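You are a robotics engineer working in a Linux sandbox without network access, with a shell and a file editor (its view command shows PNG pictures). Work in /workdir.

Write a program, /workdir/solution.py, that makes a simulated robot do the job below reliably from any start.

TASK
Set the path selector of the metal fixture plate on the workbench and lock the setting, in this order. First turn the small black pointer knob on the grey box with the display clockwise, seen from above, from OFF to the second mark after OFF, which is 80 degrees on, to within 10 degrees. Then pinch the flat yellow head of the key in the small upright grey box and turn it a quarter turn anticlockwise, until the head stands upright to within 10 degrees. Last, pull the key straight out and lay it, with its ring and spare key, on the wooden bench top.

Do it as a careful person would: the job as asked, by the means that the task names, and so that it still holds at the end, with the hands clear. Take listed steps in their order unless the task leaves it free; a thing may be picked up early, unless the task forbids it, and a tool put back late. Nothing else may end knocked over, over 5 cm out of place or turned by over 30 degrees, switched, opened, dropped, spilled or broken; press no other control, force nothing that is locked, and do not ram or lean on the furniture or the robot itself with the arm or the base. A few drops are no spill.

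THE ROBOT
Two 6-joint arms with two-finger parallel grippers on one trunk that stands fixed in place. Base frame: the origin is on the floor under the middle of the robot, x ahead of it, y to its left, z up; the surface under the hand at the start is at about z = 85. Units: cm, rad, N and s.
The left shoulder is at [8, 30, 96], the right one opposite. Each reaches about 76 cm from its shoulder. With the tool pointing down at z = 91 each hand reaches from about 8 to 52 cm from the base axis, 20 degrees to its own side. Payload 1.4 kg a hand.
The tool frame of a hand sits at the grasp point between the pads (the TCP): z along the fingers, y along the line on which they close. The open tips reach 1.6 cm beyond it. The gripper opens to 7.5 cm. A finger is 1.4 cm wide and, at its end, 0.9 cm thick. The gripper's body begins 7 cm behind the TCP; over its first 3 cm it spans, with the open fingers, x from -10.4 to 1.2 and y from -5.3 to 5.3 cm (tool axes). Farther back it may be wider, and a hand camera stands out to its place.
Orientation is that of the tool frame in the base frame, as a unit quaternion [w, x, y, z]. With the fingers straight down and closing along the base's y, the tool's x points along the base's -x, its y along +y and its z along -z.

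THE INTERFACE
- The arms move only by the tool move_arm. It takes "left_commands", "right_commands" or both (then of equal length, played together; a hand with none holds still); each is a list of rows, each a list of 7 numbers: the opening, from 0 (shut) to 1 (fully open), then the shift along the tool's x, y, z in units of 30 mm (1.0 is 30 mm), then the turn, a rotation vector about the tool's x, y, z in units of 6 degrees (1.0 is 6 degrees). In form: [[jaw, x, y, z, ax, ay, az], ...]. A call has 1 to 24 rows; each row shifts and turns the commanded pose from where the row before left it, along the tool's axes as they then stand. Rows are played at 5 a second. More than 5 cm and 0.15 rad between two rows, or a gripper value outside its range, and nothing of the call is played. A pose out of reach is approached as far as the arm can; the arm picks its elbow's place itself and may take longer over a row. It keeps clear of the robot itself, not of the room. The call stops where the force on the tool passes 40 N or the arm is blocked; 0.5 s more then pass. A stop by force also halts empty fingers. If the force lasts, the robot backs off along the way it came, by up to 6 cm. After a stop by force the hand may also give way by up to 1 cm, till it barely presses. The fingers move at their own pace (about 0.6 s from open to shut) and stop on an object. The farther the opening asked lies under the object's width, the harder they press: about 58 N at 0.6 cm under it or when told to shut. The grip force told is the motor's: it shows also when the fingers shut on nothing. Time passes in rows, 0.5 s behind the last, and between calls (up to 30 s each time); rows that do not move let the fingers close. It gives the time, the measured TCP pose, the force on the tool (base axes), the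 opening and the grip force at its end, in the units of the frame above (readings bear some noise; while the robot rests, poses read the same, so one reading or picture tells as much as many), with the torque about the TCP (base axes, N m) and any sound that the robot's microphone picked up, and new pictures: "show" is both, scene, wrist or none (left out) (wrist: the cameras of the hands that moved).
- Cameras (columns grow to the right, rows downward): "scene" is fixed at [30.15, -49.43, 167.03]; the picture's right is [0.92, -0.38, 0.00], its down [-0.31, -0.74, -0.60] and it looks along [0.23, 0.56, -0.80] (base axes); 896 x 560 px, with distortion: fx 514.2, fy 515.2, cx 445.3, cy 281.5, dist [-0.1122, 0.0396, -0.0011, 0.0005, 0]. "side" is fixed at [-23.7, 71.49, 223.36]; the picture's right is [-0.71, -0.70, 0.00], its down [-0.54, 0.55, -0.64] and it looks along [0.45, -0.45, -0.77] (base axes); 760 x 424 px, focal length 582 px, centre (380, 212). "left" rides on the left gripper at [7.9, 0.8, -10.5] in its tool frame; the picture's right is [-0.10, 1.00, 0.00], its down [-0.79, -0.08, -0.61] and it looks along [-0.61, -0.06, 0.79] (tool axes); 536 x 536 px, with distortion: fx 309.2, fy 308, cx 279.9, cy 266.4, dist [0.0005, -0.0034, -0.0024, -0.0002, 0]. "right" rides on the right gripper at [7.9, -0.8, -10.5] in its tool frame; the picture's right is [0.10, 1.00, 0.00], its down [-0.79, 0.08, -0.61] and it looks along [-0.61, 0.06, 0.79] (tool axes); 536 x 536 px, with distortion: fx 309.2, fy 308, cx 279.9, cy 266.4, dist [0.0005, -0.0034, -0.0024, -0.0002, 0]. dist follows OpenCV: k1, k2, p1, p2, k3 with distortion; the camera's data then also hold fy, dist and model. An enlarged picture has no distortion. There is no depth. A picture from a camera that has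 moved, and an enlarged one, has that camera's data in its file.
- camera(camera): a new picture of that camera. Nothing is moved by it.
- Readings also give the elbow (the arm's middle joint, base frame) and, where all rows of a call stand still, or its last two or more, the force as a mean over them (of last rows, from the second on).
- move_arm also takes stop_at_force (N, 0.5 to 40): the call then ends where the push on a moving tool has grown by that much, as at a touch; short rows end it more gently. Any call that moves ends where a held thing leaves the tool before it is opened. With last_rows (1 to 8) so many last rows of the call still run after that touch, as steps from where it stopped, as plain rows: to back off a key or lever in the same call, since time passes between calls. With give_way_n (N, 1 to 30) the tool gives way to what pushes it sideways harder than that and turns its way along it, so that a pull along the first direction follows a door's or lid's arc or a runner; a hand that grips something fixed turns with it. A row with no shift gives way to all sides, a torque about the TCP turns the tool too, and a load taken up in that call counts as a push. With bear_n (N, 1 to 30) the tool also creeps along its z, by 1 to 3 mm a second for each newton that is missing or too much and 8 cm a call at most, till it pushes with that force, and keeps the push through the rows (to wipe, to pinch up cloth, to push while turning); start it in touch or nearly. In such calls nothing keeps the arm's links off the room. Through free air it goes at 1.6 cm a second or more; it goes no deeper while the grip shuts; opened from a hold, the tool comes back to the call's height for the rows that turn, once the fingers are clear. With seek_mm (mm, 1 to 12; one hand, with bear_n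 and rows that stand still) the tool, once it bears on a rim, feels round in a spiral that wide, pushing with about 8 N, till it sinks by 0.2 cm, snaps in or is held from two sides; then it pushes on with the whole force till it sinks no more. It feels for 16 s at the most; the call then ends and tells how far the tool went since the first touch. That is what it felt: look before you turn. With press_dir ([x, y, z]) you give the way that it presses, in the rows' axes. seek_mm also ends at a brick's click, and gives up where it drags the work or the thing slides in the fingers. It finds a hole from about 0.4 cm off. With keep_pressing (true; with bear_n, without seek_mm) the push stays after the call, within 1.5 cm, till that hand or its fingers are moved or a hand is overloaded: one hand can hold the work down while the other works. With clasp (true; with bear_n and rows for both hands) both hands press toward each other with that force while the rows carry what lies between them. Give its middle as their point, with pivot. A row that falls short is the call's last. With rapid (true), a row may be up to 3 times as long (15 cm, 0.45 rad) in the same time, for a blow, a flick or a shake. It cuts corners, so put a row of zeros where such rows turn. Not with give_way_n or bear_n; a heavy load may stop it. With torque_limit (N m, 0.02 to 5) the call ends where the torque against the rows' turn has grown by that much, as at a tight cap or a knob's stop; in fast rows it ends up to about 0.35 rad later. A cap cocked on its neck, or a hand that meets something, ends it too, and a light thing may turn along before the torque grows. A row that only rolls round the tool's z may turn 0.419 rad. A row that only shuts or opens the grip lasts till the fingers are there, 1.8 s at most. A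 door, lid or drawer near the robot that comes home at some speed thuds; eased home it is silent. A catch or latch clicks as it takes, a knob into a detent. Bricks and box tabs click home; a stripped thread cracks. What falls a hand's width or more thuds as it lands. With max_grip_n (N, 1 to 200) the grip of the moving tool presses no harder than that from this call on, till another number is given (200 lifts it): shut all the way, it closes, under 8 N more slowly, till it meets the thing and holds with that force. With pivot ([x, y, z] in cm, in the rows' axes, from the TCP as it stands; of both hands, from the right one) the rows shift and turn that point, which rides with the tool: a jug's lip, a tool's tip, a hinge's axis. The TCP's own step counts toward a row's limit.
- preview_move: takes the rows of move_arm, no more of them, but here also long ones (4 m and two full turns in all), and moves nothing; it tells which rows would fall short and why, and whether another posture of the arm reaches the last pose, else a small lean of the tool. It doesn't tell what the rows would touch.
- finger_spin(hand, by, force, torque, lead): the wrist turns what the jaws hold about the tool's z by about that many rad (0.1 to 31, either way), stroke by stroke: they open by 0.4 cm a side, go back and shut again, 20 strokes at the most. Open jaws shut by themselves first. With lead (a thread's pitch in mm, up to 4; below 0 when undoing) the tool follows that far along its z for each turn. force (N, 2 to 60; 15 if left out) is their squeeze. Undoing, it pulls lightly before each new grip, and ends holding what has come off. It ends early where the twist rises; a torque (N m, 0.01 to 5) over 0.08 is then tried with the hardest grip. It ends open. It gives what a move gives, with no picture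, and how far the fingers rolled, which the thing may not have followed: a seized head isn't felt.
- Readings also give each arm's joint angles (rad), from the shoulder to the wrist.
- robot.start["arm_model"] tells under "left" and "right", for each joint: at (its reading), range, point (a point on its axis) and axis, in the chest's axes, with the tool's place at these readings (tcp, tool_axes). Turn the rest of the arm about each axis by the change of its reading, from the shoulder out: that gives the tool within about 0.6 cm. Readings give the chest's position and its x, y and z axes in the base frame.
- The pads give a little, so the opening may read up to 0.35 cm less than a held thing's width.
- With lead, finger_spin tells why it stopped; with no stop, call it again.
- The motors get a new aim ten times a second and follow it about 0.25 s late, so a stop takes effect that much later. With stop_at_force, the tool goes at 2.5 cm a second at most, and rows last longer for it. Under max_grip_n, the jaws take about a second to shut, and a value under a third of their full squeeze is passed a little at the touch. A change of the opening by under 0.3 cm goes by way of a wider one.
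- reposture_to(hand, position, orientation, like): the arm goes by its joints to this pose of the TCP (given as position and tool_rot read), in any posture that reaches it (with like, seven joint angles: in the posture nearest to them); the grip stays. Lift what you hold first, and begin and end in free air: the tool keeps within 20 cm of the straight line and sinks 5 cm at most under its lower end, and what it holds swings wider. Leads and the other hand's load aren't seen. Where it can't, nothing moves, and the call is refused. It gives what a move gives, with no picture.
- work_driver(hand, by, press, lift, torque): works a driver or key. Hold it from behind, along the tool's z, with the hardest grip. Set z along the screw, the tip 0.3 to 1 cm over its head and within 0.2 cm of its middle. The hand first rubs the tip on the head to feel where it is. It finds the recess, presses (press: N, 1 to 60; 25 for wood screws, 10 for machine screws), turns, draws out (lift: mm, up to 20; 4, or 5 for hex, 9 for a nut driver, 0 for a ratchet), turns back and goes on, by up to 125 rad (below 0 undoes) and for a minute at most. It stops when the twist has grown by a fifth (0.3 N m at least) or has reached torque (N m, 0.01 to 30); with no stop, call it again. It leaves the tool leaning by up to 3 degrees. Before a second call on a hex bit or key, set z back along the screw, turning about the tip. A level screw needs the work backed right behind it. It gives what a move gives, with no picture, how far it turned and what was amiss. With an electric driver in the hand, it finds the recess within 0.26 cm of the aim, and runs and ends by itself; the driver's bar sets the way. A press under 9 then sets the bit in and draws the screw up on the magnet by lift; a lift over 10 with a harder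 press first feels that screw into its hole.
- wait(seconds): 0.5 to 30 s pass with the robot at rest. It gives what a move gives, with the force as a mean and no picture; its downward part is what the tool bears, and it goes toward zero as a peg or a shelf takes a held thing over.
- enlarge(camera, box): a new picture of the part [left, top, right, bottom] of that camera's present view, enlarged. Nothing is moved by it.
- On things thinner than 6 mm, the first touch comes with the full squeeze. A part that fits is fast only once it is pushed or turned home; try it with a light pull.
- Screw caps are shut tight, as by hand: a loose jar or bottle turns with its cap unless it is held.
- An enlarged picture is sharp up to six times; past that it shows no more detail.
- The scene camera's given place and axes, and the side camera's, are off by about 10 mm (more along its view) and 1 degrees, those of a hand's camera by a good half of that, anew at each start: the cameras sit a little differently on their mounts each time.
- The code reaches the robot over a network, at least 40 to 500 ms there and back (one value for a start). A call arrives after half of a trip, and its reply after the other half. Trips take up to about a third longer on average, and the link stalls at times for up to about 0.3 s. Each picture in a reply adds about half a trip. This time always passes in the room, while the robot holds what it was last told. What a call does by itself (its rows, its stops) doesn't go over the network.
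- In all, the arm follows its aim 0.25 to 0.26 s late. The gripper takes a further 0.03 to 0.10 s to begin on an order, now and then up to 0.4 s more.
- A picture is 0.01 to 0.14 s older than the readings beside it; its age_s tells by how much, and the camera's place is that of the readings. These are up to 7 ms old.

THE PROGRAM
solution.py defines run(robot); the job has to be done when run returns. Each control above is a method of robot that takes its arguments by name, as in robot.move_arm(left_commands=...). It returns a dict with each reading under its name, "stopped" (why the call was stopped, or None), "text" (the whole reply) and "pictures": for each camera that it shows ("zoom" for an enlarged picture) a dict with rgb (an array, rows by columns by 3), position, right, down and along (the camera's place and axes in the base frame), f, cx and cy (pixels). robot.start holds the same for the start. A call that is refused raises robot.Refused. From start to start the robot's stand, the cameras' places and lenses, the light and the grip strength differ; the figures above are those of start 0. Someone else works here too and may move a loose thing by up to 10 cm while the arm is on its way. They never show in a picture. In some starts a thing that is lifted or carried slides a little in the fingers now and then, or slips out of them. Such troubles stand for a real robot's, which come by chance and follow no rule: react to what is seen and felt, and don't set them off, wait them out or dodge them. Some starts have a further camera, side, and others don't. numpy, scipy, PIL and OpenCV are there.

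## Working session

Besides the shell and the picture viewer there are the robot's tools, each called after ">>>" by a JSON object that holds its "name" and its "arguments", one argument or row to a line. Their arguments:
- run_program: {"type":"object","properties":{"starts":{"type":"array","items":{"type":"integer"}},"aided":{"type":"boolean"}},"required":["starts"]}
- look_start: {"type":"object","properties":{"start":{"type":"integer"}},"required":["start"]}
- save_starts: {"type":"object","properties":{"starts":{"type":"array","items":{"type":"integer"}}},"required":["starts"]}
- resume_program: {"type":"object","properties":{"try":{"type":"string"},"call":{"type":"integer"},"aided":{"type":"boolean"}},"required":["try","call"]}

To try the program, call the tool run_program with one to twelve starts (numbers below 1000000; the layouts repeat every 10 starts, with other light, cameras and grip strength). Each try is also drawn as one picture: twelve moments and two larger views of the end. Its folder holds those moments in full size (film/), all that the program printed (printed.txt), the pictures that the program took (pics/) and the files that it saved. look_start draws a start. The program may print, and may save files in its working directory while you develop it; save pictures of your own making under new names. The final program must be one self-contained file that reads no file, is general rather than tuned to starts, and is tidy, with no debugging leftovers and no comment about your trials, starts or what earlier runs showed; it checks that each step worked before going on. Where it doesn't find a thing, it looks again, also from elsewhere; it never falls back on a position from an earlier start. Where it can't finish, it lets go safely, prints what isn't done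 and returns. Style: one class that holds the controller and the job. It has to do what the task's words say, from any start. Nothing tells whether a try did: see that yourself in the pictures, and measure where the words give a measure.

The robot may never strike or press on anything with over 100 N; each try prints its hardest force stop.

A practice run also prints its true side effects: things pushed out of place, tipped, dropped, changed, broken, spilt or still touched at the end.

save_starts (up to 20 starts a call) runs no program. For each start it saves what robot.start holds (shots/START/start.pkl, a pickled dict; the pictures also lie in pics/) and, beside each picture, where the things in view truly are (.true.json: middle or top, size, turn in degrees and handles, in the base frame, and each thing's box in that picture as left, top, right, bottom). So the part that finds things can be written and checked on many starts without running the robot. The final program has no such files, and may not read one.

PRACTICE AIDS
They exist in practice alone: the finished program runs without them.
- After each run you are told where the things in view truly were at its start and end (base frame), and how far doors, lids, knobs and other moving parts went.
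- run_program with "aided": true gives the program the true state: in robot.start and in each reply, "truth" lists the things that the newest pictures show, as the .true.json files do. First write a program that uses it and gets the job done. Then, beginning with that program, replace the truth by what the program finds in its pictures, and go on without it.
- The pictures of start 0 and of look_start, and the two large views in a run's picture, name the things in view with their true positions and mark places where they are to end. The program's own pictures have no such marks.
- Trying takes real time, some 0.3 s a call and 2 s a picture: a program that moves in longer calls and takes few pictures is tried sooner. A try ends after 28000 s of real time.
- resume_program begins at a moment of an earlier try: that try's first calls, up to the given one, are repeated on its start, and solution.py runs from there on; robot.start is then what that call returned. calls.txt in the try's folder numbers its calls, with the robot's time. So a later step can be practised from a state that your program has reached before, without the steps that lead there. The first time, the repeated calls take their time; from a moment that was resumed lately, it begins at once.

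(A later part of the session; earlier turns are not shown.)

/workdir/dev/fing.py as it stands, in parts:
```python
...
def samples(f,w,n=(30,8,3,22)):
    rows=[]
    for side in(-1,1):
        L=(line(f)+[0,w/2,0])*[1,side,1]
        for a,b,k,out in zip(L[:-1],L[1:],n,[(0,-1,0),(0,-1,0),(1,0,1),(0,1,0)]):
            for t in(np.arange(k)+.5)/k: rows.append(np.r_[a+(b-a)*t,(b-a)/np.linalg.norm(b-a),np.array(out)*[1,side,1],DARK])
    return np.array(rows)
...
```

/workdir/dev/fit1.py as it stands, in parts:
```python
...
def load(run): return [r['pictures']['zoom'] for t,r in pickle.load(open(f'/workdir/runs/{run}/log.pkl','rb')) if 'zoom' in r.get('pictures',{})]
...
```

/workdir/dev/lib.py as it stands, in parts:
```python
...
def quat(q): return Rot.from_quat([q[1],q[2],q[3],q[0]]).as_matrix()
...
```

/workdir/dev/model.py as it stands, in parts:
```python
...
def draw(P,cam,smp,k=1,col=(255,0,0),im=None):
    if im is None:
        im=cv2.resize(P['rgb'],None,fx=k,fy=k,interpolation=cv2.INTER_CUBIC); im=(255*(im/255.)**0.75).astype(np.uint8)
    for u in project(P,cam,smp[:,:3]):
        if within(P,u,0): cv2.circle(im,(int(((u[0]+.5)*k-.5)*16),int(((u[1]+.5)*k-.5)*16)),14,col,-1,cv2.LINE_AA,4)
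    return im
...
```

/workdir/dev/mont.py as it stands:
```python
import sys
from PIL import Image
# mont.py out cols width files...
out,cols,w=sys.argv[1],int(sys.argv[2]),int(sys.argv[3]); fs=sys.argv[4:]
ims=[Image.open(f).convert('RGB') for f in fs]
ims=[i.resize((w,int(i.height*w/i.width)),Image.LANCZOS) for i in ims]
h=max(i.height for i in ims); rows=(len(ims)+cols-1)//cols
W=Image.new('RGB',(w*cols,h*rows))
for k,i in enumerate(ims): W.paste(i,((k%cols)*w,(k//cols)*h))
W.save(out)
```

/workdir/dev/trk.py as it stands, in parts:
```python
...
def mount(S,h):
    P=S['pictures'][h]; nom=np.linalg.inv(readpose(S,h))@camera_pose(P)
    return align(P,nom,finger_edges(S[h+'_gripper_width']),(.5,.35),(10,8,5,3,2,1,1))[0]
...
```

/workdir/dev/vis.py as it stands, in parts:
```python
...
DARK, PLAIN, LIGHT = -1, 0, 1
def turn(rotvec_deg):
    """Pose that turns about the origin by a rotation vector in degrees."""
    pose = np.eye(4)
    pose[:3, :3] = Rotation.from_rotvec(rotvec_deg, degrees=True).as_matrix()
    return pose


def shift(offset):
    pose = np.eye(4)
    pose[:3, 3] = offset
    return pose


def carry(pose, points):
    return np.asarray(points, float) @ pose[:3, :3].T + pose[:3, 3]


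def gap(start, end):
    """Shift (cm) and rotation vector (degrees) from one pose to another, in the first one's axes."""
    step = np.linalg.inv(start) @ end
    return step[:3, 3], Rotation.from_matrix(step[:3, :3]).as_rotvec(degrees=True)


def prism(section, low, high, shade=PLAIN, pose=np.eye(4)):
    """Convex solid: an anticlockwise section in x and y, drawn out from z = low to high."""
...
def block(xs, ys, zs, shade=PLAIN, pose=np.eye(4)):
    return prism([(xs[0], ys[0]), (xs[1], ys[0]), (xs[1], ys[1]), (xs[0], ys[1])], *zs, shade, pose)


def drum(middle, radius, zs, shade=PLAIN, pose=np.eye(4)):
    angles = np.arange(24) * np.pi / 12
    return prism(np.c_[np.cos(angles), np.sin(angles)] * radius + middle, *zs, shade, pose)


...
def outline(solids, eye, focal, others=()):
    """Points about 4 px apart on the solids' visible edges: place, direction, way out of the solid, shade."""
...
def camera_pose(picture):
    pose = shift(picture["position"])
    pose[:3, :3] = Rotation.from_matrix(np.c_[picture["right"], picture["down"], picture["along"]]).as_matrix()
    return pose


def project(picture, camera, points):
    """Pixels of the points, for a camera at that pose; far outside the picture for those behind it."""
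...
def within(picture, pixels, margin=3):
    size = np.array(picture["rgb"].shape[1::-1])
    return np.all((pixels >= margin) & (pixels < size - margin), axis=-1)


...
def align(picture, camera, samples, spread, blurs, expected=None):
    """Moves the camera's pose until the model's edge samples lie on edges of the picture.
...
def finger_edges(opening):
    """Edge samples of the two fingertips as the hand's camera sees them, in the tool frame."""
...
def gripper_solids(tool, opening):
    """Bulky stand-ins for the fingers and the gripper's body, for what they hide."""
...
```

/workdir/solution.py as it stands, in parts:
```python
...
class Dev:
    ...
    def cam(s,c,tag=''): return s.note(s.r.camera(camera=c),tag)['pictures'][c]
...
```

View /tmp/m.png

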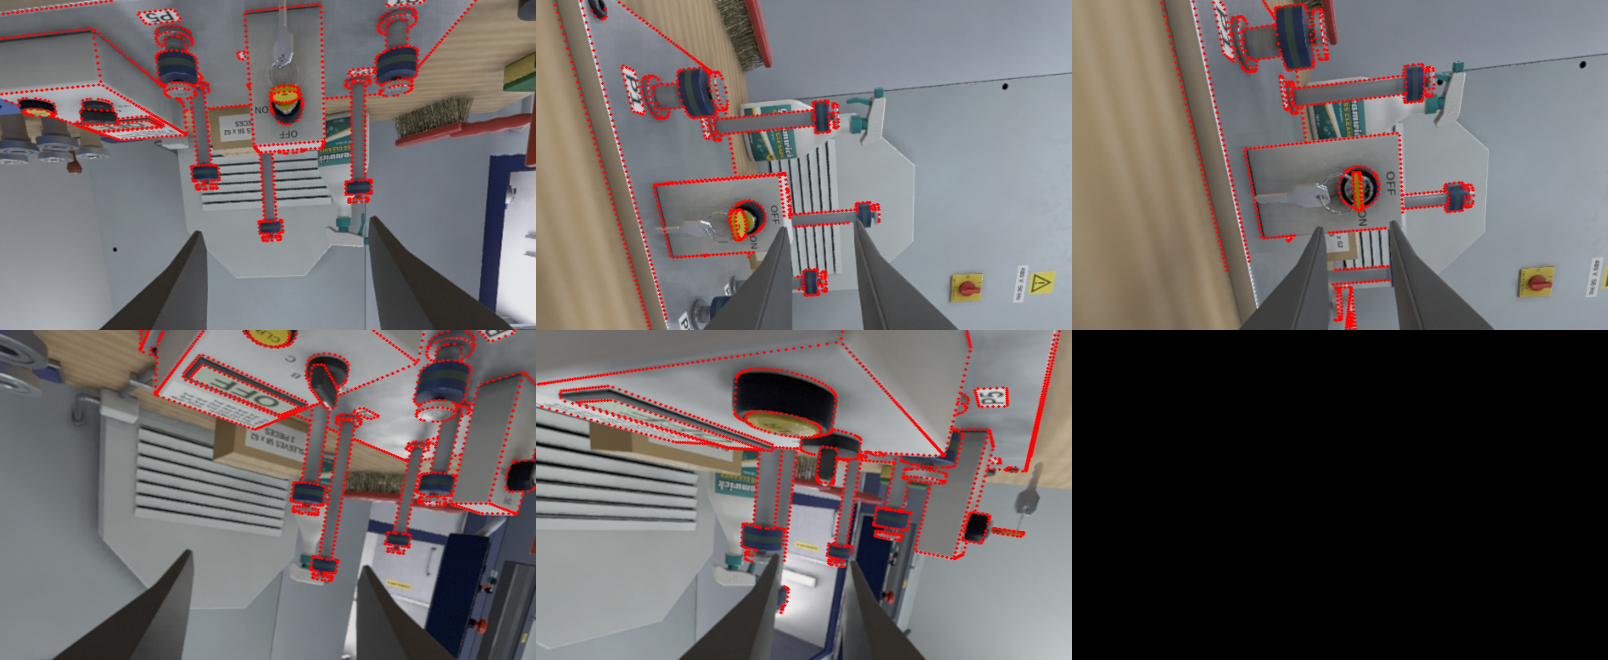

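```bash
cd /workdir/dev
cat > fix.py <<'EOF'


# The fixture in its own frame (cm): origin on the bench under the middle of the plate's front edge,
# x away from the robot, y to its left, z up.
POSTS = [(6.5, 16, 7.5), (20.5, 15, 17.5), (10.5, 6, 11.5), (22, 2, 22.5), (5.5, -4, 6.5), (17.5, -6, 14.5)]
LABELS = [(3.6, 16), (17.6, 15), (10.5, 2.42), (19.1, 2), (2.6, -4), (14.6, -6)]
KNOB = shift((7.5, -13.5, 0))
KEYHOLE = shift((0, 6, 9.12))
KEY_HEAD = [(-1.4, -0.6), (-0.9, -1.03), (0.28, -1.03), (0.72, -0.4), (0.72, 0.4), (0.28, 1.03), (-0.9, 1.03), (-1.4, 0.6)]


def fixture_solids():
    solids = [
        block((0.09, 26.86), (-21.9, 21.9), (0, 1.62)),
        block((3.15, 6.65), (2.9, 9.1), (1.62, 12.0)),
        drum((0, 0), 1.3, (1.6, 3.15), DARK, KEYHOLE @ turn((0, 90, 0))),
        block((3.13, 23.82), (-20.89, -10.16), (1.62, 6.02)),
        block((13.09, 17.13), (-20.13, -10.88), (6.02, 6.35), DARK),
        block((13.61, 16.61), (-19.8, -11.21), (6.35, 6.36), LIGHT),
        drum((6, -18.8), 1.43, (6.02, 6.87), DARK),
        drum((6, -18.8), 1.09, (6.87, 7.0), LIGHT),
        drum((0, 0), 1.34, (6.02, 6.72), DARK, KNOB),
    ]
    for x, y, top in POSTS:
        solids += [
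            drum((x, y), 1.58, (1.62, 2.11)),
            drum((x, y), 0.89, (2.11, top - 2.88)),
            drum((x, y), 1.78, (top - 2.88, top - 1.11), DARK),
            drum((x, y), 1.39, (top - 0.48, top)),
        ]
    solids += [block((x - 0.8, x + 0.8), (y - 1.5, y + 1.5), (1.62, 1.64), LIGHT) for x, y in LABELS]
    solids += [drum((x, y), 0.67, (1.62, 1.87), DARK) for x in (1.48, 25.47) for y in (-20.5, 20.5)]
    return solids


def knob_bar(heading):
    return block((-1.6, 1.6), (-0.38, 0.38), (6.72, 7.95), DARK, KNOB @ turn((0, 0, heading)))


def key_head(angle):
    return prism(KEY_HEAD, -0.19, 0.19, PLAIN, KEYHOLE @ turn((-angle, 0, 0)))


def tool_pose(position, heading, dip):
    """Tool at a place, fingers closing level, pointing along a heading and so many degrees below level."""
    return shift(position) @ turn((0, 0, heading)) @ turn((0, 90 + dip, 0))
EOF
cat > ctl0.py <<'EOF'


inv = np.linalg.inv
np.set_printoptions(precision=2,suppress=True,linewidth=170)
import pickle
class Job:
    def __init__(self, robot):
        self.robot = robot
        self.state = dict(robot.start)
        self.solids = fixture_solids()
        self.aim = {h: self.read(h) for h in ("left", "right")}
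        self.jaw = {h: 1.0 for h in self.aim}
        self.skew = {h: np.eye(4) for h in self.aim}
        self.mount = {}
        self.frame = {}
        self.log = []
        self.truth = {t['name']: t for t in robot.start.get('truth', [])}
    def dump(self):
        pickle.dump({k:getattr(self,k) for k in('aim','jaw','skew','mount','frame')},open('state_%d.pkl'%len(self.log),'wb'))
    def read(self, hand):
        w, x, y, z = self.state[hand + "_tool_rot"]
        pose = shift(self.state[hand + "_position"])
        pose[:3, :3] = Rotation.from_quat([x, y, z, w]).as_matrix()
        return pose
    def call(self, name, **kw):
        r = getattr(self.robot, name)(**kw)
        self.state.update(r)
        for t in r.get('truth') or []: self.truth[t['name']] = t
        self.log.append((name, kw, dict(r), dict(self.aim)))
        extra=[l for l in r['text'].split('\n') if not l.startswith(('left','right','time_s','chest'))]
        if extra and name=='move_arm': print('   >>',extra)
        return r
    def where(self, hand):
        return inv(self.frame[hand]) @ self.read(hand) @ self.skew[hand]
    def as_read(self, hand, pose):
        return self.frame[hand] @ pose @ inv(self.skew[hand])
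    def play(self, hand, aims, step=2.5, twist=6, rest=0, **options):
        rows = []
        start = self.aim[hand]
        for end in aims:
            move, spin = gap(start, end)
            n = int(max(1, np.ceil(np.linalg.norm(move) / step), np.ceil(np.linalg.norm(spin) / twist)))
            rows += [[self.jaw[hand], *(move / n) @ turn(spin * k / n)[:3, :3] / 3, *spin / n / 6] for k in range(n)]
            start = end
        rows += [[self.jaw[hand], 0, 0, 0, 0, 0, 0]] * rest
        self.aim[hand] = start
        for k in range(0, len(rows), 24):
            reply = self.call("move_arm", **{hand + "_commands": np.array(rows[k:k + 24]).tolist()}, **options)
            if reply["stopped"]:
                print('STOPPED',reply['stopped'])
                self.aim[hand] = self.read(hand)
                return reply["stopped"]
    def go(self, hand, poses, **kw):
        return self.play(hand, [self.as_read(hand, p) for p in poses], **kw)
    def settle(self, hand, pose, tol=0.1, tries=10):
        goal = self.as_read(hand, pose); errs=[]
        for _ in range(tries):
            move, spin = gap(self.read(hand), goal)
            errs.append(goal[:3,3]-self.read(hand)[:3,3])
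            if np.linalg.norm(move) < tol and np.linalg.norm(spin) < 0.7: break
            self.play(hand, [self.aim[hand] @ shift(move) @ turn(spin)])
        print('  settle',' '.join('(%d %d %d)'%tuple(np.round(e*100)) for e in errs),spin)
    def calibrate(self, hand, start):
        P = start["pictures"][hand]
        self.mount[hand], q = align(P, inv(self.read(hand)) @ camera_pose(P), finger_edges(start[hand + "_gripper_width"]), (.5, .35), (10, 8, 5, 3, 2, 1, 1))
    def look(self, hand, wide=False, extra=()):
        P = self.call("camera", camera=hand)["pictures"][hand]
        w = self.state[hand + "_gripper_width"]; M = self.mount[hand]
        T = self.where(hand); cam = T @ M
        S = self.solids + list(extra)
        smp = outline(S, cam[:3, 3], P["f"], gripper_solids(T, w))
        if wide:
            c = max((align(P, cam @ turn((a, b, 0)), smp, (1, 4), (8, 5, 3, 2, 1), cam) for a in range(-6,7,3) for b in range(-6,7,3)), key=lambda r: r[1])[0]
            smp = outline(S, c[:3, 3], P["f"], gripper_solids(c @ inv(M), w))
            c, q = align(P, c, smp, (1, 4), (3, 2, 1, 1), cam)
        else:
            c, q = max((align(P, cam, smp, (.4, 1.5), b) for b in ((6, 4, 3, 2, 1, 1),(3,2,1,1))), key=lambda r: r[1])
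        T2 = c @ inv(M)
        print('  look', hand[0], 'q%.2f' % q, 'n', within(P, project(P, c, smp[:, :3])).sum(), 'at', T2[:3, 3], 'd', T2[:3, 3] - T[:3, 3], gap(T, T2)[1], end=' ')
        self.log[-1][2]['cam']=c; self.log[-1][2]['smp']=smp
        if q > 0.4:
            R = self.read(hand)
            self.frame[hand] = shift(R[:3, 3] - carry(self.frame[hand], T2[:3, 3])) @ self.frame[hand]
            self.skew[hand] = turn(gap(R, self.frame[hand] @ T2)[1])
        print('skew',gap(np.eye(4),self.skew[hand])[1])
        return P, c
    def say(self, h, tag=''):
        L = self.state; t = self.truth
        print(tag, 't%.0f' % L['time_s'], 'at', self.where(h)[:3, 3], 'lag', self.read(h)[:3,3]-self.aim[h][:3,3], gap(self.aim[h],self.read(h))[1].round(1), 'F', np.array(L[h + '_ft_force']).round(0), 'T', np.array(L[h + '_ft_torque']), 'w', L[h + '_gripper_width'], L[h + '_gripper_force'],
              'truth', [t[k]['now'] for k in ('path selector', 'fixture key switch', 'fixture key ring', 'plain spare fixture key') if k in t], t.get('fixture key',{}).get('centre'))
    def setup(self):
        o = np.array(self.truth['path selector']['pivot']) - [7.5, -13.5, 6.1]
        for h in self.aim:
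            self.frame[h] = shift(o); self.calibrate(h, self.robot.start)
    def zoom(self, cam, p, half):
        P = self.robot.start['pictures'][cam]; p = carry(self.frame['left'], p)
        u = project(P, camera_pose(P), p); k = P['f'] * half / np.linalg.norm(p - P['position'])
        return self.call('enlarge', camera=cam, box=[int(v) for v in (u[0] - k * 1.6, u[1] - k, u[0] + k * 1.6, u[1] + k)])
    def save(self): pickle.dump(self.log, open('log.pkl', 'wb'))
EOF
cat > e3.py <<'EOF'
def run(robot):
    j=Job(robot); j.setup(); h='right'
    try:
        grip=lambda hd,up=0,back=0: KNOB@turn((0,0,hd))@tool_pose((-0.3-back,0,8.15+up),0,21)
        j.go(h,[shift((0,0,10))@j.where(h),grip(30,11,9)]); j.say(h)
        j.look(h,True,[knob_bar(60)])
        j.jaw[h]=0.4
        j.go(h,[grip(50,7,2)]); j.look(h,False,[knob_bar(60)])
        j.go(h,[grip(50,2.5)]); j.settle(h,grip(50,2.5)); j.look(h,False,[knob_bar(60)])
        j.settle(h,grip(50,2.5))
        j.play(h,[shift((0,0,-2.2))@j.aim[h]],step=.5); j.settle(h,grip(50)); j.say(h,'down'); j.look(h,False,[knob_bar(60)])
        j.zoom('scene',(7.5,-13.5,7),6)
        j.jaw[h]=0; j.play(h,[],rest=1,max_grip_n=20); j.play(h,[],rest=3,show='scene'); j.say(h,'shut')
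        base=j.aim[h]; g0=j.as_read(h,grip(50))
        for a,b in((50,30),(30,10),(10,-10),(-10,-20)):
            j.go(h,[grip(x) for x in np.linspace(a,b,6)[1:]],show='scene'); j.say(h,b)
        j.look(h)
        j.jaw[h]=0.35; j.play(h,[],rest=2)
        j.go(h,[grip(-20,4)],step=1); j.look(h); j.say(h)
        j.go(h,[grip(0,11,9)]); j.look(h); j.say(h)
        j.zoom('scene',(7.5,-13.5,7),6)
        r=robot.preview_move(right_commands=[[1,0,0,4,0,0,0],[1,0,0,4,0,0,0],[1,0,0,-4,0,0,0]]); print(r)
        r=robot.preview_move(right_commands=[[1,0,0,-1,0,0,0]]); print(r)
    finally: j.save()
EOF
cat vis.py fix.py ctl0.py e3.py > ../solution.py
```

```text
(no output)
```

>>> {"name": "run_program", "arguments": {
  "starts": [3],
  "aided": true
}}

```text
start 3: the program ran to its end; ended at 41 s after 39 calls; force stops 0; side effects: none; picture: runs/005_start3/film.png
truly, at the start (base frame, cm): path selector middle [70.5, -8.5, 91.9], turned to 0.0 degrees (shut 0.0, open 120.0); fixture key switch middle [65.1, 11.0, 94.1], turned to 90.0 degrees (shut 0.0, open 90.0); plain spare fixture key middle [62.1, 11.1, 90.9], turned to 0.0 degrees (shut 0.0, open 80.0); fixture key ring middle [62.1, 11.0, 93.0], turned to 88.7 degrees (shut 0.0, open 360.0); fixture key middle [63.7, 11.0, 94.1], turned -3.0 degrees; left bench drawer middle [56.3, 11.7, 70.3], slid to 0.0 (shut 0.0, open 40.0); pointer stand middle [70.0, 35.0, 88.0], turned -90.0 degrees; teach pointer middle [70.0, 34.7, 92.6], turned -90.0 degrees; touch pad one middle [69.5, 21.0, 92.1], slid to -0.0 (shut 0.0, open 0.5); parts pallet middle [72.5, -35.0, 86.5], turned -90.0 degrees; path clear button middle [69.0, -13.8, 91.6], slid to -0.0 (shut 0.0, open 0.4);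 right bench drawer middle [56.3, -57.8, 70.3], slid to 0.0 (shut 0.0, open 40.0); touch pad three middle [73.5, 11.0, 96.1], slid to -0.0 (shut 0.0, open 0.5); touch pad five middle [68.5, 1.0, 91.1], slid to -0.0 (shut 0.0, open 0.5)
truly, at the end (base frame, cm): path selector middle [70.5, -8.5, 91.9], turned to 79.0 degrees (shut 0.0, open 120.0); fixture key switch middle [65.1, 11.0, 94.1], turned to 90.0 degrees (shut 0.0, open 90.0); path clear button middle [69.0, -13.8, 91.6], slid to -0.0 (shut 0.0, open 0.4); touch pad five middle [68.5, 1.0, 91.1], slid to -0.0 (shut 0.0, open 0.5); touch pad six middle [80.5, -1.0, 99.1], slid to -0.0 (shut 0.0, open 0.5); fixture key middle [63.7, 11.0, 94.1], turned -3.0 degrees; fixture key ring middle [62.1, 11.0, 93.0], turned to 88.7 degrees (shut 0.0, open 360.0); plain spare fixture key middle [62.1, 11.1, 90.9], turned to 0.0 degrees (shut 0.0, open 80.0); touch pad three middle [73.5, 11.0, 96.1], slid to -0.0 (shut 0.0, open 0.5); touch pad four middle [85.0, 7.0, 107.1], slid to -0.0 (shut 0.0, open 0.5); left bench drawer middle [56.3, 11.7, 70.3], slid to 0.0 (shut 0.0, open 40.0); pointer stand middle [70.0, 35.0, 88.0], turned -90.0 degrees; teach pointer middle [70.0, 34.7, 92.6], turned -90.0 degrees; touch pad one middle [69.5, 21.0, 92.1], slid to -0.0 (shut 0.0, open 0.5); parts pallet middle [72.5, -35.0, 86.5], turned -90.0 degrees; dull sleeve middle [88.0, -27.0, 88.1], turned -90.0 degrees
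truly, parts that move: path selector turns from 0 (shut) to 120 (open) degrees: 0 at the start, 0 to 79 on the way, 79 at the end; fixture key switch turns from 0 (shut) to 90 (open) degrees: 90 at the start, 90 to 90 on the way, 90 at the end; plain spare fixture key turns from 0 (shut) to 80 (open) degrees: 0 at the start, 0 to 0 on the way, 0 at the end; fixture key ring turns from 0 (shut) to 360 (open) degrees: 88.7 at the start, 88.7 to 88.7 on the way, 88.7 at the end; left bench drawer slides from 0 (shut) to 400 (open) mm: 0 at the start, 0 to 0 on the way, 0 at the end; touch pad one slides from 0 (shut) to 5 (open) mm: -0 at the start, -0 to -0 on the way, -0 at the end; path clear button slides from 0 (shut) to 4 (open) mm: -0 at the start, -0 to -0 on the way, -0 at the end; right bench drawer slides from 0 (shut) to 400 (open) mm: 0 at the start, 0 to 0 on the way, 0 at the end
0.5, -8.5, 91.1], 'now': 79.0, 'shut_open': [0.0, 120.0]}, {'name': 'fixture key switch', 'centre': [65.1, 11.0, 94.1], 'moves': 'turns', 'axis': [1.0, 0.0, 0.0], 'pivot': [66.1, 11.0, 94.1], 'now': 90.0, 'shut_open': [0.0, 90.0]}, {'name': 'path clear button', 'centre': [69.0, -13.8, 91.6], 'handles': [[69.0, -13.8, 92.0]], 'moves': 'slides', 'axis': [0.0, 0.0, -1.0], 'now': -0.0, 'shut_open': [0.0, 0.4]}, {'name': 'touch pad five', 'centre': [68.5, 1.0, 91.1], 'handles': [[68.5, 1.0, 91.5]], 'moves': 'slides', 'axis': [0.0, 0.0, -1.0], 'now': -0.0, 'shut_open': [0.0, 0.5]}, {'name': 'touch pad six', 'centre': [80.5, -1.0, 99.1], 'handles': [[80.5, -1.0, 99.5]], 'moves': 'slides', 'axis': [0.0, 0.0, -1.0], 'now': -0.0, 'shut_open': [0.0, 0.5]}, {'name': 'fixture key', 'centre': [63.7, 11.0, 94.1], 'size': [0.4, 2.1, 4.3], 'yaw': -3.0, 'tilt': 90, 'foot_top_z': [93.9, 94.3]}, {'name':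 'fixture key ring', 'centre': [62.1, 11.0, 93.0], 'moves': 'turns', 'axis': [-1.0, 0.0, 0.0], 'pivot': [62.1, 11.0, 94.1], 'now': 88.7, 'shut_open': [0.0, 360.0]}, {'name': 'plain spare fixture key', 'centre': [62.1, 11.1, 90.9], 'moves': 'turns', 'axis': [0.0, -1.0, -0.02], 'pivot': [62.1, 11.0, 91.9], 'now': 0.0, 'shut_open': [0.0, 80.0]}, {'name': 'touch pad three', 'centre': [73.5, 11.0, 96.1], 'handles': [[73.5, 11.0, 96.5]], 'moves': 'slides', 'axis': [0.0, 0.0, -1.0], 'now': -0.0, 'shut_open': [0.0, 0.5]}, {'name': 'touch pad four', 'centre': [85.0, 7.0, 107.1], 'handles': [[85.0, 7.0, 107.5]], 'moves': 'slides', 'axis': [0.0, 0.0, -1.0], 'now': -0.0, 'shut_open': [0.0, 0.5]}, {'name': 'left bench drawer', 'centre': [56.3, 11.7, 70.3], 'handles': [[34.2, 11.7, 74.0]], 'moves': 'slides', 'axis': [-1.0, 0.0, 0.0], 'now': 0.0, 'shut_open': [0.0, 40.0]}, {'name': 'pointer stand', 'centre': [70.0, 35.0, 88.0], 'size': [6.0, 6.0, 6.0], 'yaw': -90.0, 'tilt': 0, 'foot_top_z': [85.0, 91.0]}, {'name': 'teach pointer', 'centre': [70.0, 34.7, 92.6], 'size': [1.8, 1.8, 14.5], 'yaw': -90.0, 'tilt': 2, 'foot_top_z': [85.4, 99.9]}, {'name': 'touch pad one', 'centre': [69.5, 21.0, 92.1], 'handles': [[69.5, 21.0, 92.5]], 'moves': 'slides', 'axis': [0.0, 0.0, -1.0], 'now': -0.0, 'shut_open': [0.0, 0.5]}, {'name': 'parts pallet', 'centre': [72.5, -35.0, 86.5], 'size': [24.0, 17.0, 3.0], 'yaw': -90.0, 'tilt': 0, 'foot_top_z': [85.0, 88.0]}, {'name': 'dull sleeve', 'centre': [88.0, -27.0, 88.1], 'size': [5.8, 5.8, 6.2], 'yaw': -90.0, 'tilt': 0, 'foot_top_z': [85.0, 91.2]}], 'pictures': {}}
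```

```bash
cd /workdir; sed "s/'truth.*//" runs/005_start3/printed.txt | cut -c1-700; ls runs/005_start3/pics/*.png | xargs -n1 basename | tr '\n' ' '
```

```text
 t4 at [ -0.65 -18.35  19.83] lag [-0.1  -0.2   0.68] [ 0.8 -0.5  0.2] F [-6. -1. -0.] T [-0.02  0.09  0.  ] w 7.48 0.1 truth [0.0, 90.0, 88.7, 0.0] [63.7, 11.0, 94.1]
  look r q0.76 n 1145 at [ -0.07 -18.69  18.3 ] d [ 0.58 -0.34 -1.53] [0.45 3.76 0.12] skew [0.45 3.76 0.12]
  look r q0.78 n 1124 at [  5.91 -14.83  15.71] d [-0.01  0.43  0.01] [-0.78 -0.47  1.26] skew [-0.29  3.29  1.4 ]
  settle (11 41 -27) (-9 -29 -64) (-3 0 11) (6 -13 -4) (2 -2 3) [-0.1  -0.13  0.2 ]
  look r q0.56 n 1228 at [  7.2  -13.89  10.49] d [-0.09 -0.18 -0.13] [ 0.25 -0.37 -0.4 ] skew [-0.04  2.92  1.  ]
  settle (11 16 16) (-3 7 13) (-16 4 0) (-7 -4 26) (2 4 54) (7 -12 68) (7 2 58) (3 5 3) [ 0.21  0.05 -0.03]
  settle (-2 1 -110) (0 5 -49) (13 2 -42) (9 -1 -37) (3 3 6) [ 0.07 -0.11 -0.12]
down t24 at [  7.28 -13.76   8.09] lag [-0.23 -0.05  0.57] [-0.3 -0.2 -0.1] F [-8. -1. -0.] T [0.01 0.   0.  ] w 2.96 0.2 truth [0.0, 90.0, 88.7, 0.0] [63.7, 11.0, 94.1]
  look r q0.51 n 1068 at [  7.15 -14.06   8.09] d [-0.12 -0.3   0.01] [0.32 0.37 0.55] skew [0.28 3.29 1.54]
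shut t28 at [  7.19 -13.97   8.08] lag [-0.19  0.04  0.56] [-0.2 -0.3 -0.1] F [-1. -0.  1.] T [-0.17  0.12 -0.01] w 0.9 18.1 truth [10.5, 90.0, 88.7, 0.0] [63.7, 11.0, 94.1]
30 t30 at [  7.15 -13.68   8.23] lag [-0.09 -0.03  0.08] [-1.3  0.2  0.9] F [ 3. -0.  2.] T [0.13 0.05 0.06] w 0.9 17.9 truth [29.1, 90.0, 88.7, 0.0] [63.7, 11.0, 94.1]
   >> ['heard: click']
10 t32 at [  7.13 -13.53   8.24] lag [-0.07  0.02  0.09] [-1. -0.  1.] F [ 5.  1. -2.] T [0.29 0.04 0.18] w 0.94 19.0 truth [49.3, 90.0, 88.7, 0.0] [63.7, 11.0, 94.1]
-10 t33 at [  7.23 -13.42   7.96] lag [ 0.03  0.03 -0.19] [-1.2  0.1  1.3] F [-8. -5. -2.] T [ 0.31 -0.13  0.13] w 0.93 20.7 truth [69.3, 90.0, 88.7, 0.0] [63.7, 11.0, 94.1]
   >> ['heard: click']
-20 t35 at [  7.37 -13.32   7.82] lag [ 0.16  0.08 -0.33] [-1.5  0.8  1.3] F [-8. -6. -2.] T [ 0.35 -0.15  0.14] w 0.94 21.4 truth [79.0, 90.0, 88.7, 0.0] [63.7, 11.0, 94.1]
  look r q0.72 n 845 at [  7.02 -13.5    8.04] d [-0.35 -0.18  0.22] [ 0.95 -1.5  -5.  ] skew [ 1.11  1.82 -3.49]
  look r q0.53 n 968 at [  6.98 -13.18  12.73] d [-0.18  0.32  0.1 ] [ 0.39 -0.23 -0.25] skew [ 1.49  1.58 -3.75]
 t38 at [  6.98 -13.18  12.73] lag [-0.06 -0.1   0.48] [ 0.  -0.3  0.1] F [-14.  -8.  -3.] T [ 0.   -0.11 -0.04] w 2.67 0.0 truth [79.0, 90.0, 88.7, 0.0] [63.7, 11.0, 94.1]
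  look r q0.27 n 841 at [ -2.87 -13.89  19.14] d [-1.31 -0.64  0.32] [-0.52  0.05  2.53] skew [ 1.49  1.58 -3.75]
 t40 at [ -1.55 -13.25  18.83] lag [ 0.25  0.25 -0.32] [0.2 0.2 0.2] F [8. 4. 2.] T [ 0.03 -0.06 -0.05] w 2.67 0.1 truth [79.0, 90.0, 88.7, 0.0] [63.7, 11.0, 94.1]
{'stopped': None, 'text': 'right hand would fall short: row 2, 3 (row 2: the arm is stretched; short by 10.9 cm and 0.0 rad; another posture of the arm reaches the last pose)', 'right hand would fall short': 'row 2, 3 (row 2: the arm is stretched; short by 10.9 cm and 0.0 rad; another posture of the arm reaches the last pose)', 
{'stopped': None, 'text': 'every row is in reach', 'every row is in reach': '', 
000_left.png 000_right.png 000_scene.png 000_side.png 002_right.png 005_right.png 011_right.png 026_right.png 027_zoom.png 030_scene.png 031_scene.png 032_scene.png 033_scene.png 034_scene.png 035_right.png 038_right.png 041_right.png 042_zoom.png 
```

```bash
cd /workdir/dev
cat > show.py <<'EOF'
import sys,pickle
from model import *
L=pickle.load(open(f'../runs/{sys.argv[1]}/log.pkl','rb')); cols=int(sys.argv[2]); H=int(sys.argv[3]); ims=[]
for n,kw,r,a in L:
    if 'cam' in r: ims.append(draw(r['pictures'][kw['camera']],r['cam'],r['smp'])[:H])
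if len(sys.argv)>4: ims=[ims[int(i)] for i in sys.argv[4:]]
while len(ims)%cols: ims.append(ims[0]*0)
cv2.imwrite('/tmp/m.png',np.vstack([np.hstack(ims[i:i+cols]) for i in range(0,len(ims),cols)])[...,::-1])
EOF
python3 show.py 005_start3 3 300 1 2 3 4 5 6
cat > fric.py <<'EOF'
import sys,pickle,numpy as np,kin
np.set_printoptions(precision=0,suppress=True,linewidth=170)
from lib import quat
L=pickle.load(open(f'../runs/{sys.argv[1]}/log.pkl','rb')); h=sys.argv[2]; pq=None
for n,kw,r,a in L:
    if n=='move_arm' and h+'_commands' in kw:
        q=np.array(r[h+'_joint angles']); A=a[h]
        qa,e=kin.ik(h,A[:3,3],A[:3,:3],q); qr,e=kin.ik(h,np.array(r[h+'_position']),quat(r[h+'_tool_rot']),q)
        i=[0,1,3,4,5,6]
        print('moved',' '.join('%5d'%v for v in ((q-pq)[i]*1e3 if pq is not None else q[i]*0)),' aim-q',' '.join('%4d'%v for v in (qa-qr)[i]*1e3),' ikerr',(qr-q)[i]*1e3); pq=q
EOF
python3 fric.py 005_start3 right
```

```text
moved     0     0     0     0     0     0  aim-q    0   14   -1   -1  -12   -5  ikerr [-0.91  0.69 -0.31  0.14 -0.75 -1.62]
moved   -53   394  -497   105  -401  -141  aim-q   -1   19  -24   21   -8   -5  ikerr [ 0.5  -1.2   2.89 -2.97  2.53  0.2 ]
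moved    11   101   -13   -63    19   -16  aim-q    7    4    7  -22    8   -6  ikerr [-0.19  0.23 -1.05  1.93  0.06  0.11]
moved    12     0     0   -25    12    -3  aim-q    3   10   10  -12    3  -10  ikerr [ 0.3   0.24  2.86 -4.05  0.21  0.22]
moved    -3     2    20   -12     0    -7  aim-q    2   14   -4    5    0   -6  ikerr [-0.43 -0.27  1.3  -0.03  0.24  0.11]
moved     1     0    -9    17    -1     0  aim-q    0   15   -4    1   -2   -2  ikerr [ 0.4   1.49 -4.45  3.9  -0.5  -0.54]
moved    -1     1    -2     2     0     0  aim-q   -2   17   -7    0   -5    1  ikerr [-0.1   0.53  0.22 -0.97  0.61 -0.53]
moved     0    13   -26    14    -2     8  aim-q   -1   21  -24   20   -9    0  ikerr [ 0.25 -2.72  4.97 -4.19  2.1   0.89]
moved     0    11   -30    23    -2    -1  aim-q    0   12   -7   11   -7   -1  ikerr [-0.62  0.19  0.25  1.18 -0.91 -0.09]
moved     1     2     5     0     0     0  aim-q    0    1    5    3   -5   -2  ikerr [-0.25 -1.35  1.64 -1.3  -1.08  0.45]
moved    -1     0     7     0    -2     0  aim-q    0   -7    8   -2   -4   -1  ikerr [-0.05 -2.83  3.88 -2.57  1.12 -1.34]
moved     3    -4    10    -8     4     0  aim-q   -1  -15    4   -1   -5   -2  ikerr [-0.05  0.59  0.77 -1.78 -0.13  0.16]
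moved    -2    -2     0     1     0    -2  aim-q   -2  -19   -2   -1   -9   -1  ikerr [ 0.54 -1.69  4.19 -1.73  2.67  0.94]
moved    -1    -5    -3    -1    -7     0  aim-q    0  -19   -4    0   -3   -1  ikerr [-0.93 -0.74  1.71 -1.8   0.55  1.  ]
moved     0     4    53   -72     0     0  aim-q    0  -12    5   -4   -3   -1  ikerr [-0.62 -0.49  4.11 -3.78 -0.04  1.39]
moved     0     3    20   -23     2     2  aim-q    1   -2   -3    8    2   -3  ikerr [-1.16 -0.66  2.8  -4.09 -1.62  1.16]
moved     0    -2    -2    13     0    -6  aim-q    1    7   -5    1    7    1  ikerr [ 0.05  1.24 -1.64  1.4  -1.22  0.83]
moved     1     2    -2    -2     3     6  aim-q    1   15   -7   -3    6    2  ikerr [ 0.32  0.26  0.26  1.72  1.1  -1.76]
moved    -1     9    -2     0    -2    -2  aim-q    1   15   -8   -6    8    1  ikerr [ 0.16  0.21  0.99 -0.81  1.52  1.58]
moved     1     2     0    -5     2     3  aim-q    0   13   -6   -3    6    0  ikerr [ 0.65  0.34 -0.67  1.29  1.18  0.02]
moved     0     0     0     0     0     0  aim-q    0   14   -7   -1    5   -1  ikerr [ 0.76 -0.35  0.78 -0.43  2.18  2.09]
moved    81  -106   211  -176   375   171  aim-q    7   -1   10  -16   29  -10  ikerr [-1.32  0.02  2.22 -2.58 -0.79  0.12]
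moved    97   -14    30   -31   429   142  aim-q    5    6   -9    4   23  -15  ikerr [-0.82  0.63  2.02 -2.32 -0.1   0.1 ]
moved    85    99  -189   150   410   161  aim-q    6    9  -25   21   26  -17  ikerr [ 0.34 -1.03  4.55 -5.13 -2.43 -1.09]
moved    32   112  -235   195   179   110  aim-q    8    7  -18    7   36  -22  ikerr [-0.38  1.18 -1.11  2.89 -1.02  1.31]
moved     2     2   -19     8    22   -16  aim-q    4    5    0    3   11   -4  ikerr [ 1.28  0.68  0.85 -2.62  1.81 -1.06]
moved    -5    26  -221   218   -12    93  aim-q    0   11   -9    4   -2    4  ikerr [ 0.16  1.15 -1.98  1.48 -1.67 -1.6 ]
moved    -6  -592   799  -290  -332  -159  aim-q   -2  -16   15   -3   -4   -6  ikerr [-0.65 -1.59  4.15 -2.27 -3.22 -0.53]
```

View /tmp/m.png

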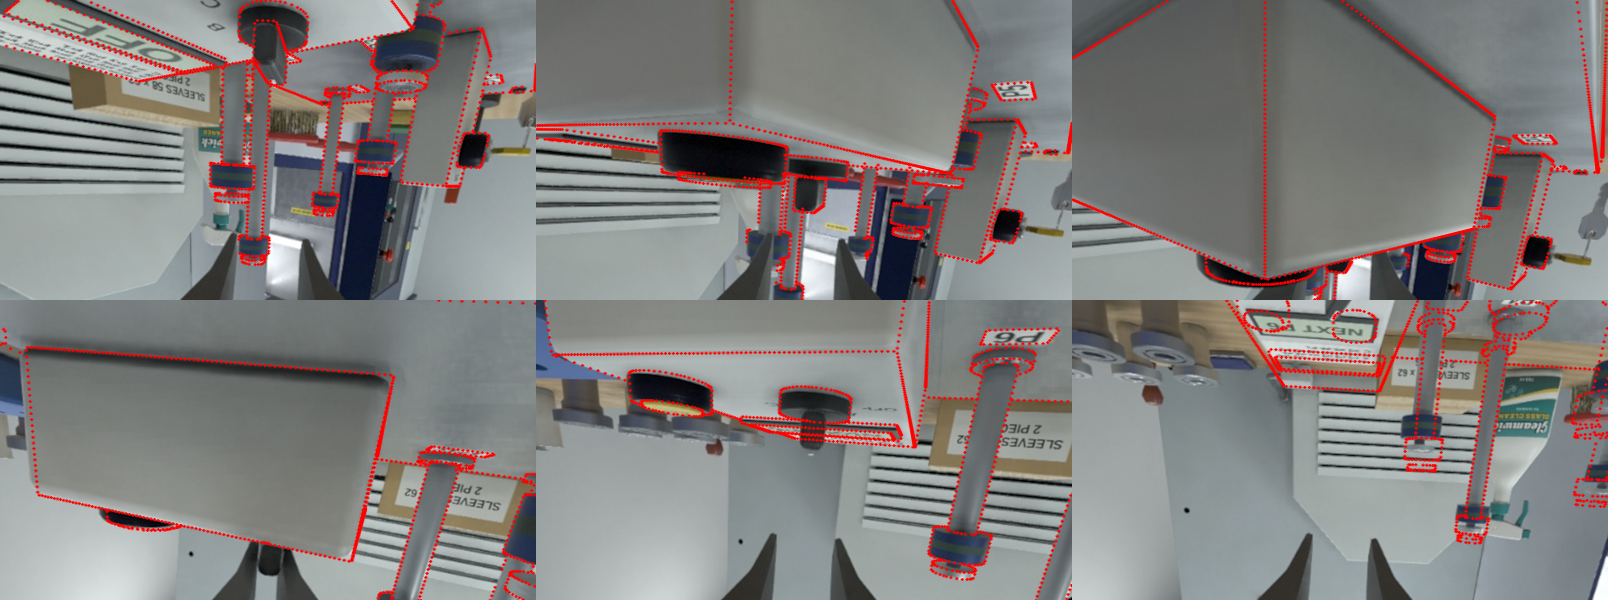

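```bash
cd /workdir/dev
cat >> ctl0.py <<'EOF'
    def stage(self, hand, pose, **kw):
        goal = self.as_read(hand, pose); R = self.read(hand)
        aim = shift(self.aim[hand][:3,3] - R[:3,3]) @ goal @ turn(gap(R, self.aim[hand])[1])
        return self.play(hand, [aim], **kw)
EOF
cat > e4.py <<'EOF'
def run(robot):
    j=Job(robot); j.setup(); h='left'; AL=20
    try:
        def grip(ang,back=0,out=0): return KEYHOLE@turn((90-ang,0,0))@tool_pose((-0.1-out,0,0),0,AL)@shift((0,0,-1.3-back))
        K=[key_head(0)]
        j.go(h,[shift((0,0,10))@j.where(h),shift((0,0,6))@grip(60,10)]); j.say(h)
        j.look(h,True,K)
        j.jaw[h]=0.2
        j.go(h,[grip(0,9)]); j.look(h,True,K)
        for b in (6,3.5,2):
            j.stage(h,grip(0,b),step=1); j.look(h,False,K); j.say(h,b); print('    err',*gap(grip(0,b),j.where(h)))
        j.zoom('scene',(-1,6,8),4.5)
        for b in (1,0.5,0):
            j.stage(h,grip(0,b),step=.5,stop_at_force=8); j.look(h,False,K); j.zoom('scene',(-1,6,8),4.5); j.say(h,b); print('    err',*gap(grip(0,b),j.where(h)))
        j.jaw[h]=0; j.play(h,[],rest=1); j.play(h,[],rest=3); j.look(h,False,K); j.zoom('scene',(-1,6,8),4.5); j.say(h,'shut'); print('    err',*gap(grip(0,b),j.where(h)))
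        j.call('enlarge',camera='left',box=[210,160,350,300])
        j.dump()
    finally: j.save()
EOF
cat vis.py fix.py ctl0.py e4.py > ../solution.py
```

```text
(no output)
```

>>> {"name": "run_program", "arguments": {
  "starts": [13],
  "aided": true
}}

```text
start 13: the program ran to its end; ended at 41 s after 25 calls; force stops 0; side effects: fixture lock key is still touched; picture: runs/006_start13/film.png
truly, at the start (base frame, cm): path selector middle [70.5, -8.5, 91.9], turned to 0.0 degrees (shut 0.0, open 120.0); fixture key switch middle [65.1, 11.0, 94.1], turned to 90.0 degrees (shut 0.0, open 90.0); plain spare fixture key middle [62.1, 11.1, 90.9], turned to 0.0 degrees (shut 0.0, open 80.0); fixture key ring middle [62.1, 11.0, 93.0], turned to 88.7 degrees (shut 0.0, open 360.0); fixture key middle [63.7, 11.0, 94.1], turned -3.0 degrees; left bench drawer middle [56.3, 11.7, 70.3], slid to 0.0 (shut 0.0, open 40.0); pointer stand middle [70.0, 35.0, 88.0], turned -90.0 degrees; teach pointer middle [70.0, 34.7, 92.6], turned -90.0 degrees; touch pad one middle [69.5, 21.0, 92.1], slid to -0.0 (shut 0.0, open 0.5); parts pallet middle [72.5, -35.0, 86.5], turned -90.0 degrees; path clear button middle [69.0, -13.8, 91.6], slid to -0.0 (shut 0.0, open 0.4); right bench drawer middle [56.3, -57.8, 70.3], slid to 0.0 (shut 0.0, open 40.0); touch pad three middle [73.5, 11.0, 96.1], slid to -0.0 (shut 0.0, open 0.5); touch pad five middle [68.5, 1.0, 91.1], slid to -0.0 (shut 0.0, open 0.5)
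truly, at the end (base frame, cm): path selector middle [70.5, -8.5, 91.9], turned to 0.0 degrees (shut 0.0, open 120.0); fixture key switch middle [65.1, 11.0, 94.1], turned to 90.0 degrees (shut 0.0, open 90.0); fixture key ring middle [62.1, 11.0, 93.0], turned to 90.4 degrees (shut 0.0, open 360.0); fixture key middle [63.7, 11.0, 94.1], turned -88.0 degrees; plain spare fixture key middle [62.1, 10.9, 90.9], turned to -0.5 degrees (shut 0.0, open 80.0); touch pad five middle [68.5, 1.0, 91.1], slid to -0.0 (shut 0.0, open 0.5); touch pad three middle [73.5, 11.0, 96.1], slid to -0.0 (shut 0.0, open 0.5); touch pad one middle [69.5, 21.0, 92.1], slid to -0.0 (shut 0.0, open 0.5); touch pad six middle [80.5, -1.0, 99.1], slid to -0.0 (shut 0.0, open 0.5); left bench drawer middle [56.3, 11.7, 70.3], slid to 0.0 (shut 0.0, open 40.0); path clear button middle [69.0, -13.8, 91.6], slid to -0.0 (shut 0.0, open 0.4); touch pad two middle [83.5, 20.0, 102.1], slid to -0.0 (shut 0.0, open 0.5); teach pointer middle [70.0, 34.7, 92.6], turned -90.0 degrees; pointer stand middle [70.0, 35.0, 88.0], turned -90.0 degrees; touch pad four middle [85.0, 7.0, 107.1], slid to -0.0 (shut 0.0, open 0.5); parts pallet middle [72.5, -35.0, 86.5], turned -90.0 degrees
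truly, parts that move: path selector turns from 0 (shut) to 120 (open) degrees: 0 at the start, 0 to 0 on the way, 0 at the end; fixture key switch turns from 0 (shut) to 90 (open) degrees: 90 at the start, 90 to 90 on the way, 90 at the end; plain spare fixture key turns from 0 (shut) to 80 (open) degrees: 0 at the start, -0.6 to 0 on the way, -0.5 at the end; fixture key ring turns from 0 (shut) to 360 (open) degrees: 88.7 at the start, 87.5 to 92.1 on the way, 90.4 at the end; left bench drawer slides from 0 (shut) to 400 (open) mm: 0 at the start, 0 to 0 on the way, 0 at the end; touch pad one slides from 0 (shut) to 5 (open) mm: -0 at the start, -0 to -0 on the way, -0 at the end; path clear button slides from 0 (shut) to 4 (open) mm: -0 at the start, -0 to -0 on the way, -0 at the end; right bench drawer slides from 0 (shut) to 400 (open) mm: 0 at the start, 0 to 0 on the way, 0 at the end
.45]
2 t22 at [-3.33  4.85  9.05] lag [-0.34  0.01  0.4 ] [-0.1  0.1 -0.7] F [-6.  4.  3.] T [-0.06 -0.07  0.07] w 1.47 0.1 truth [0.0, 90.0, 88.7, 0.0] [63.7, 11.0, 94.1]
    err [ 0.03 -0.07 -0.13] [ 0.22  0.23 -0.58]
   >> ["stopped in row 3 (left hand): the force on the tool changed by as much as was asked; the commanded pose now lies on the row's line, as far along as the tool got"]
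STOPPED stopped in row 3 (left hand): the force on the tool changed by as much as was asked; the commanded pose now lies on the row's line, as far along as the tool got
  look l q0.72 n 807 at [-3.    4.88  9.01] d [-0.02  0.03 -0.02] [0.04 0.15 0.23] skew [ 0.88 -0.6   2.68]
1 t25 at [-3.    4.88  9.01] lag [0. 0. 0.] [-0. -0.  0.] F [ 1.  0. -0.] T [0.   0.01 0.04] w 1.47 0.1 truth [0.0, 90.0, 87.5, -0.1] [63.7, 11.0, 94.1]
    err [-0.06 -0.11 -0.81] [-0.01  1.08 -0.05]
   >> ["stopped in row 3 (left hand): the force on the tool changed by as much as was asked; the commanded pose now lies on the row's line, as far along as the tool got"]
STOPPED stopped in row 3 (left hand): the force on the tool changed by as much as was asked; the commanded pose now lies on the row's line, as far along as the tool got
  look l q0.71 n 805 at [-2.99  4.86  8.93] d [ 0.01  0.01 -0.02] [-0.02 -0.02 -0.04] skew [ 0.87 -0.62  2.64]
0.5 t29 at [-2.99  4.86  8.93] lag [0. 0. 0.] [ 0. -0.  0.] F [ 2. -2. -1.] T [-0.02  0.01  0.02] w 1.47 0.0 truth [0.0, 90.0, 88.3, -0.1] [63.7, 11.0, 94.1]
    err [-0.08 -0.19 -1.3 ] [0.06 0.83 0.04]
   >> ["stopped in row 3 (left hand): the force on the tool changed by as much as was asked; the commanded pose now lies on the row's line, as far along as the tool got"]
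STOPPED stopped in row 3 (left hand): the force on the tool changed by as much as was asked; the commanded pose now lies on the row's line, as far along as the tool got
  look l q0.72 n 792 at [-3.04  4.8   8.65] d [-0.06 -0.    0.01] [ 0.16  0.06 -0.02] skew [ 1.02 -0.56  2.62]
0 t33 at [-3.04  4.8   8.65] lag [0. 0. 0.] [-0. -0.  0.] F [ 3. -3. -1.] T [0.07 0.06 0.09] w 1.47 0.6 truth [0.0, 90.0, 92.0, -0.6] [63.7, 11.0, 94.1]
    err [-0.12 -0.47 -1.87] [0.46 0.12 0.25]
  look l q0.70 n 762 at [-2.96  4.82  9.17] d [ 0.08  0.06 -0.  ] [-0.1  -0.16 -0.07] skew [ 0.92 -0.72  2.56]
shut t38 at [-2.96  4.82  9.17] lag [ 0.   -0.04  0.52] [-0.5 -0.4 -0.6] F [ 3. -2. -1.] T [0.04 0.03 0.07] w 0.27 57.8 truth [0.0, 90.0, 90.4, -0.5] [63.7, 11.0, 94.1]
    err [-0.13  0.05 -1.79] [-0.19 -0.44 -0.43]
```

```bash
cd /workdir; head -9 runs/006_start13/printed.txt | cut -c1-200; python3 dev/mont.py /tmp/m.png 3 600 $(ls runs/006_start13/pics/*zoom.png | sed -n '2p;5p;6p')
```

```text
 t5 at [-10.69   4.23  18.94] lag [0.03 0.16 0.47] [ 0.1 -0.1 -0.9] F [-0.  1.  3.] T [-0.02  0.1  -0.05] w 7.47 0.1 truth [0.0, 90.0, 88.7, 0.0] [63.7, 11.0, 94.1]
  look l q0.67 n 1069 at [-10.24   4.61  18.12] d [ 0.45  0.38 -0.82] [1.45 1.74 2.03] skew [1.45 1.74 2.03]
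  look l q0.72 n 808 at [-8.98  2.59  9.39] d [ 0.76 -0.16  0.2 ] [-1.06 -2.25  0.67] skew [ 0.44 -0.54  2.68]
  look l q0.75 n 748 at [-7.33  2.94  9.49] d [-0.09 -0.23 -0.01] [-0.04 -0.17  0.07] skew [ 0.4  -0.71  2.76]
6 t16 at [-7.33  2.94  9.49] lag [-0.25 -0.06  0.46] [-0.4 -0.4 -0.2] F [-3.  3.  1.] T [ 0.   -0.05  0.03] w 1.47 0.1 truth [0.0, 90.0, 88.7, 0.0] [63.7, 11.0, 94.1]
    err [-0.41  0.37 -0.54] [-0.67 -0.48 -0.16]
  look l q0.71 n 813 at [-4.69  4.47  9.13] d [-0.12  0.06  0.02] [ 0.41  0.11 -0.11] skew [ 0.8  -0.59  2.65]
3.5 t19 at [-4.69  4.47  9.13] lag [-0.21 -0.02  0.45] [-0.2 -0.3 -0.4] F [-4.  4.  1.] T [-0.02 -0.03  0.05] w 1.47 0.0 truth [0.0, 90.0, 88.7, 0.0] [63.7, 11.0, 94.1]
    err [ 0.13  0.01 -0.04] [ 0.56  0.19 -0.25]
```

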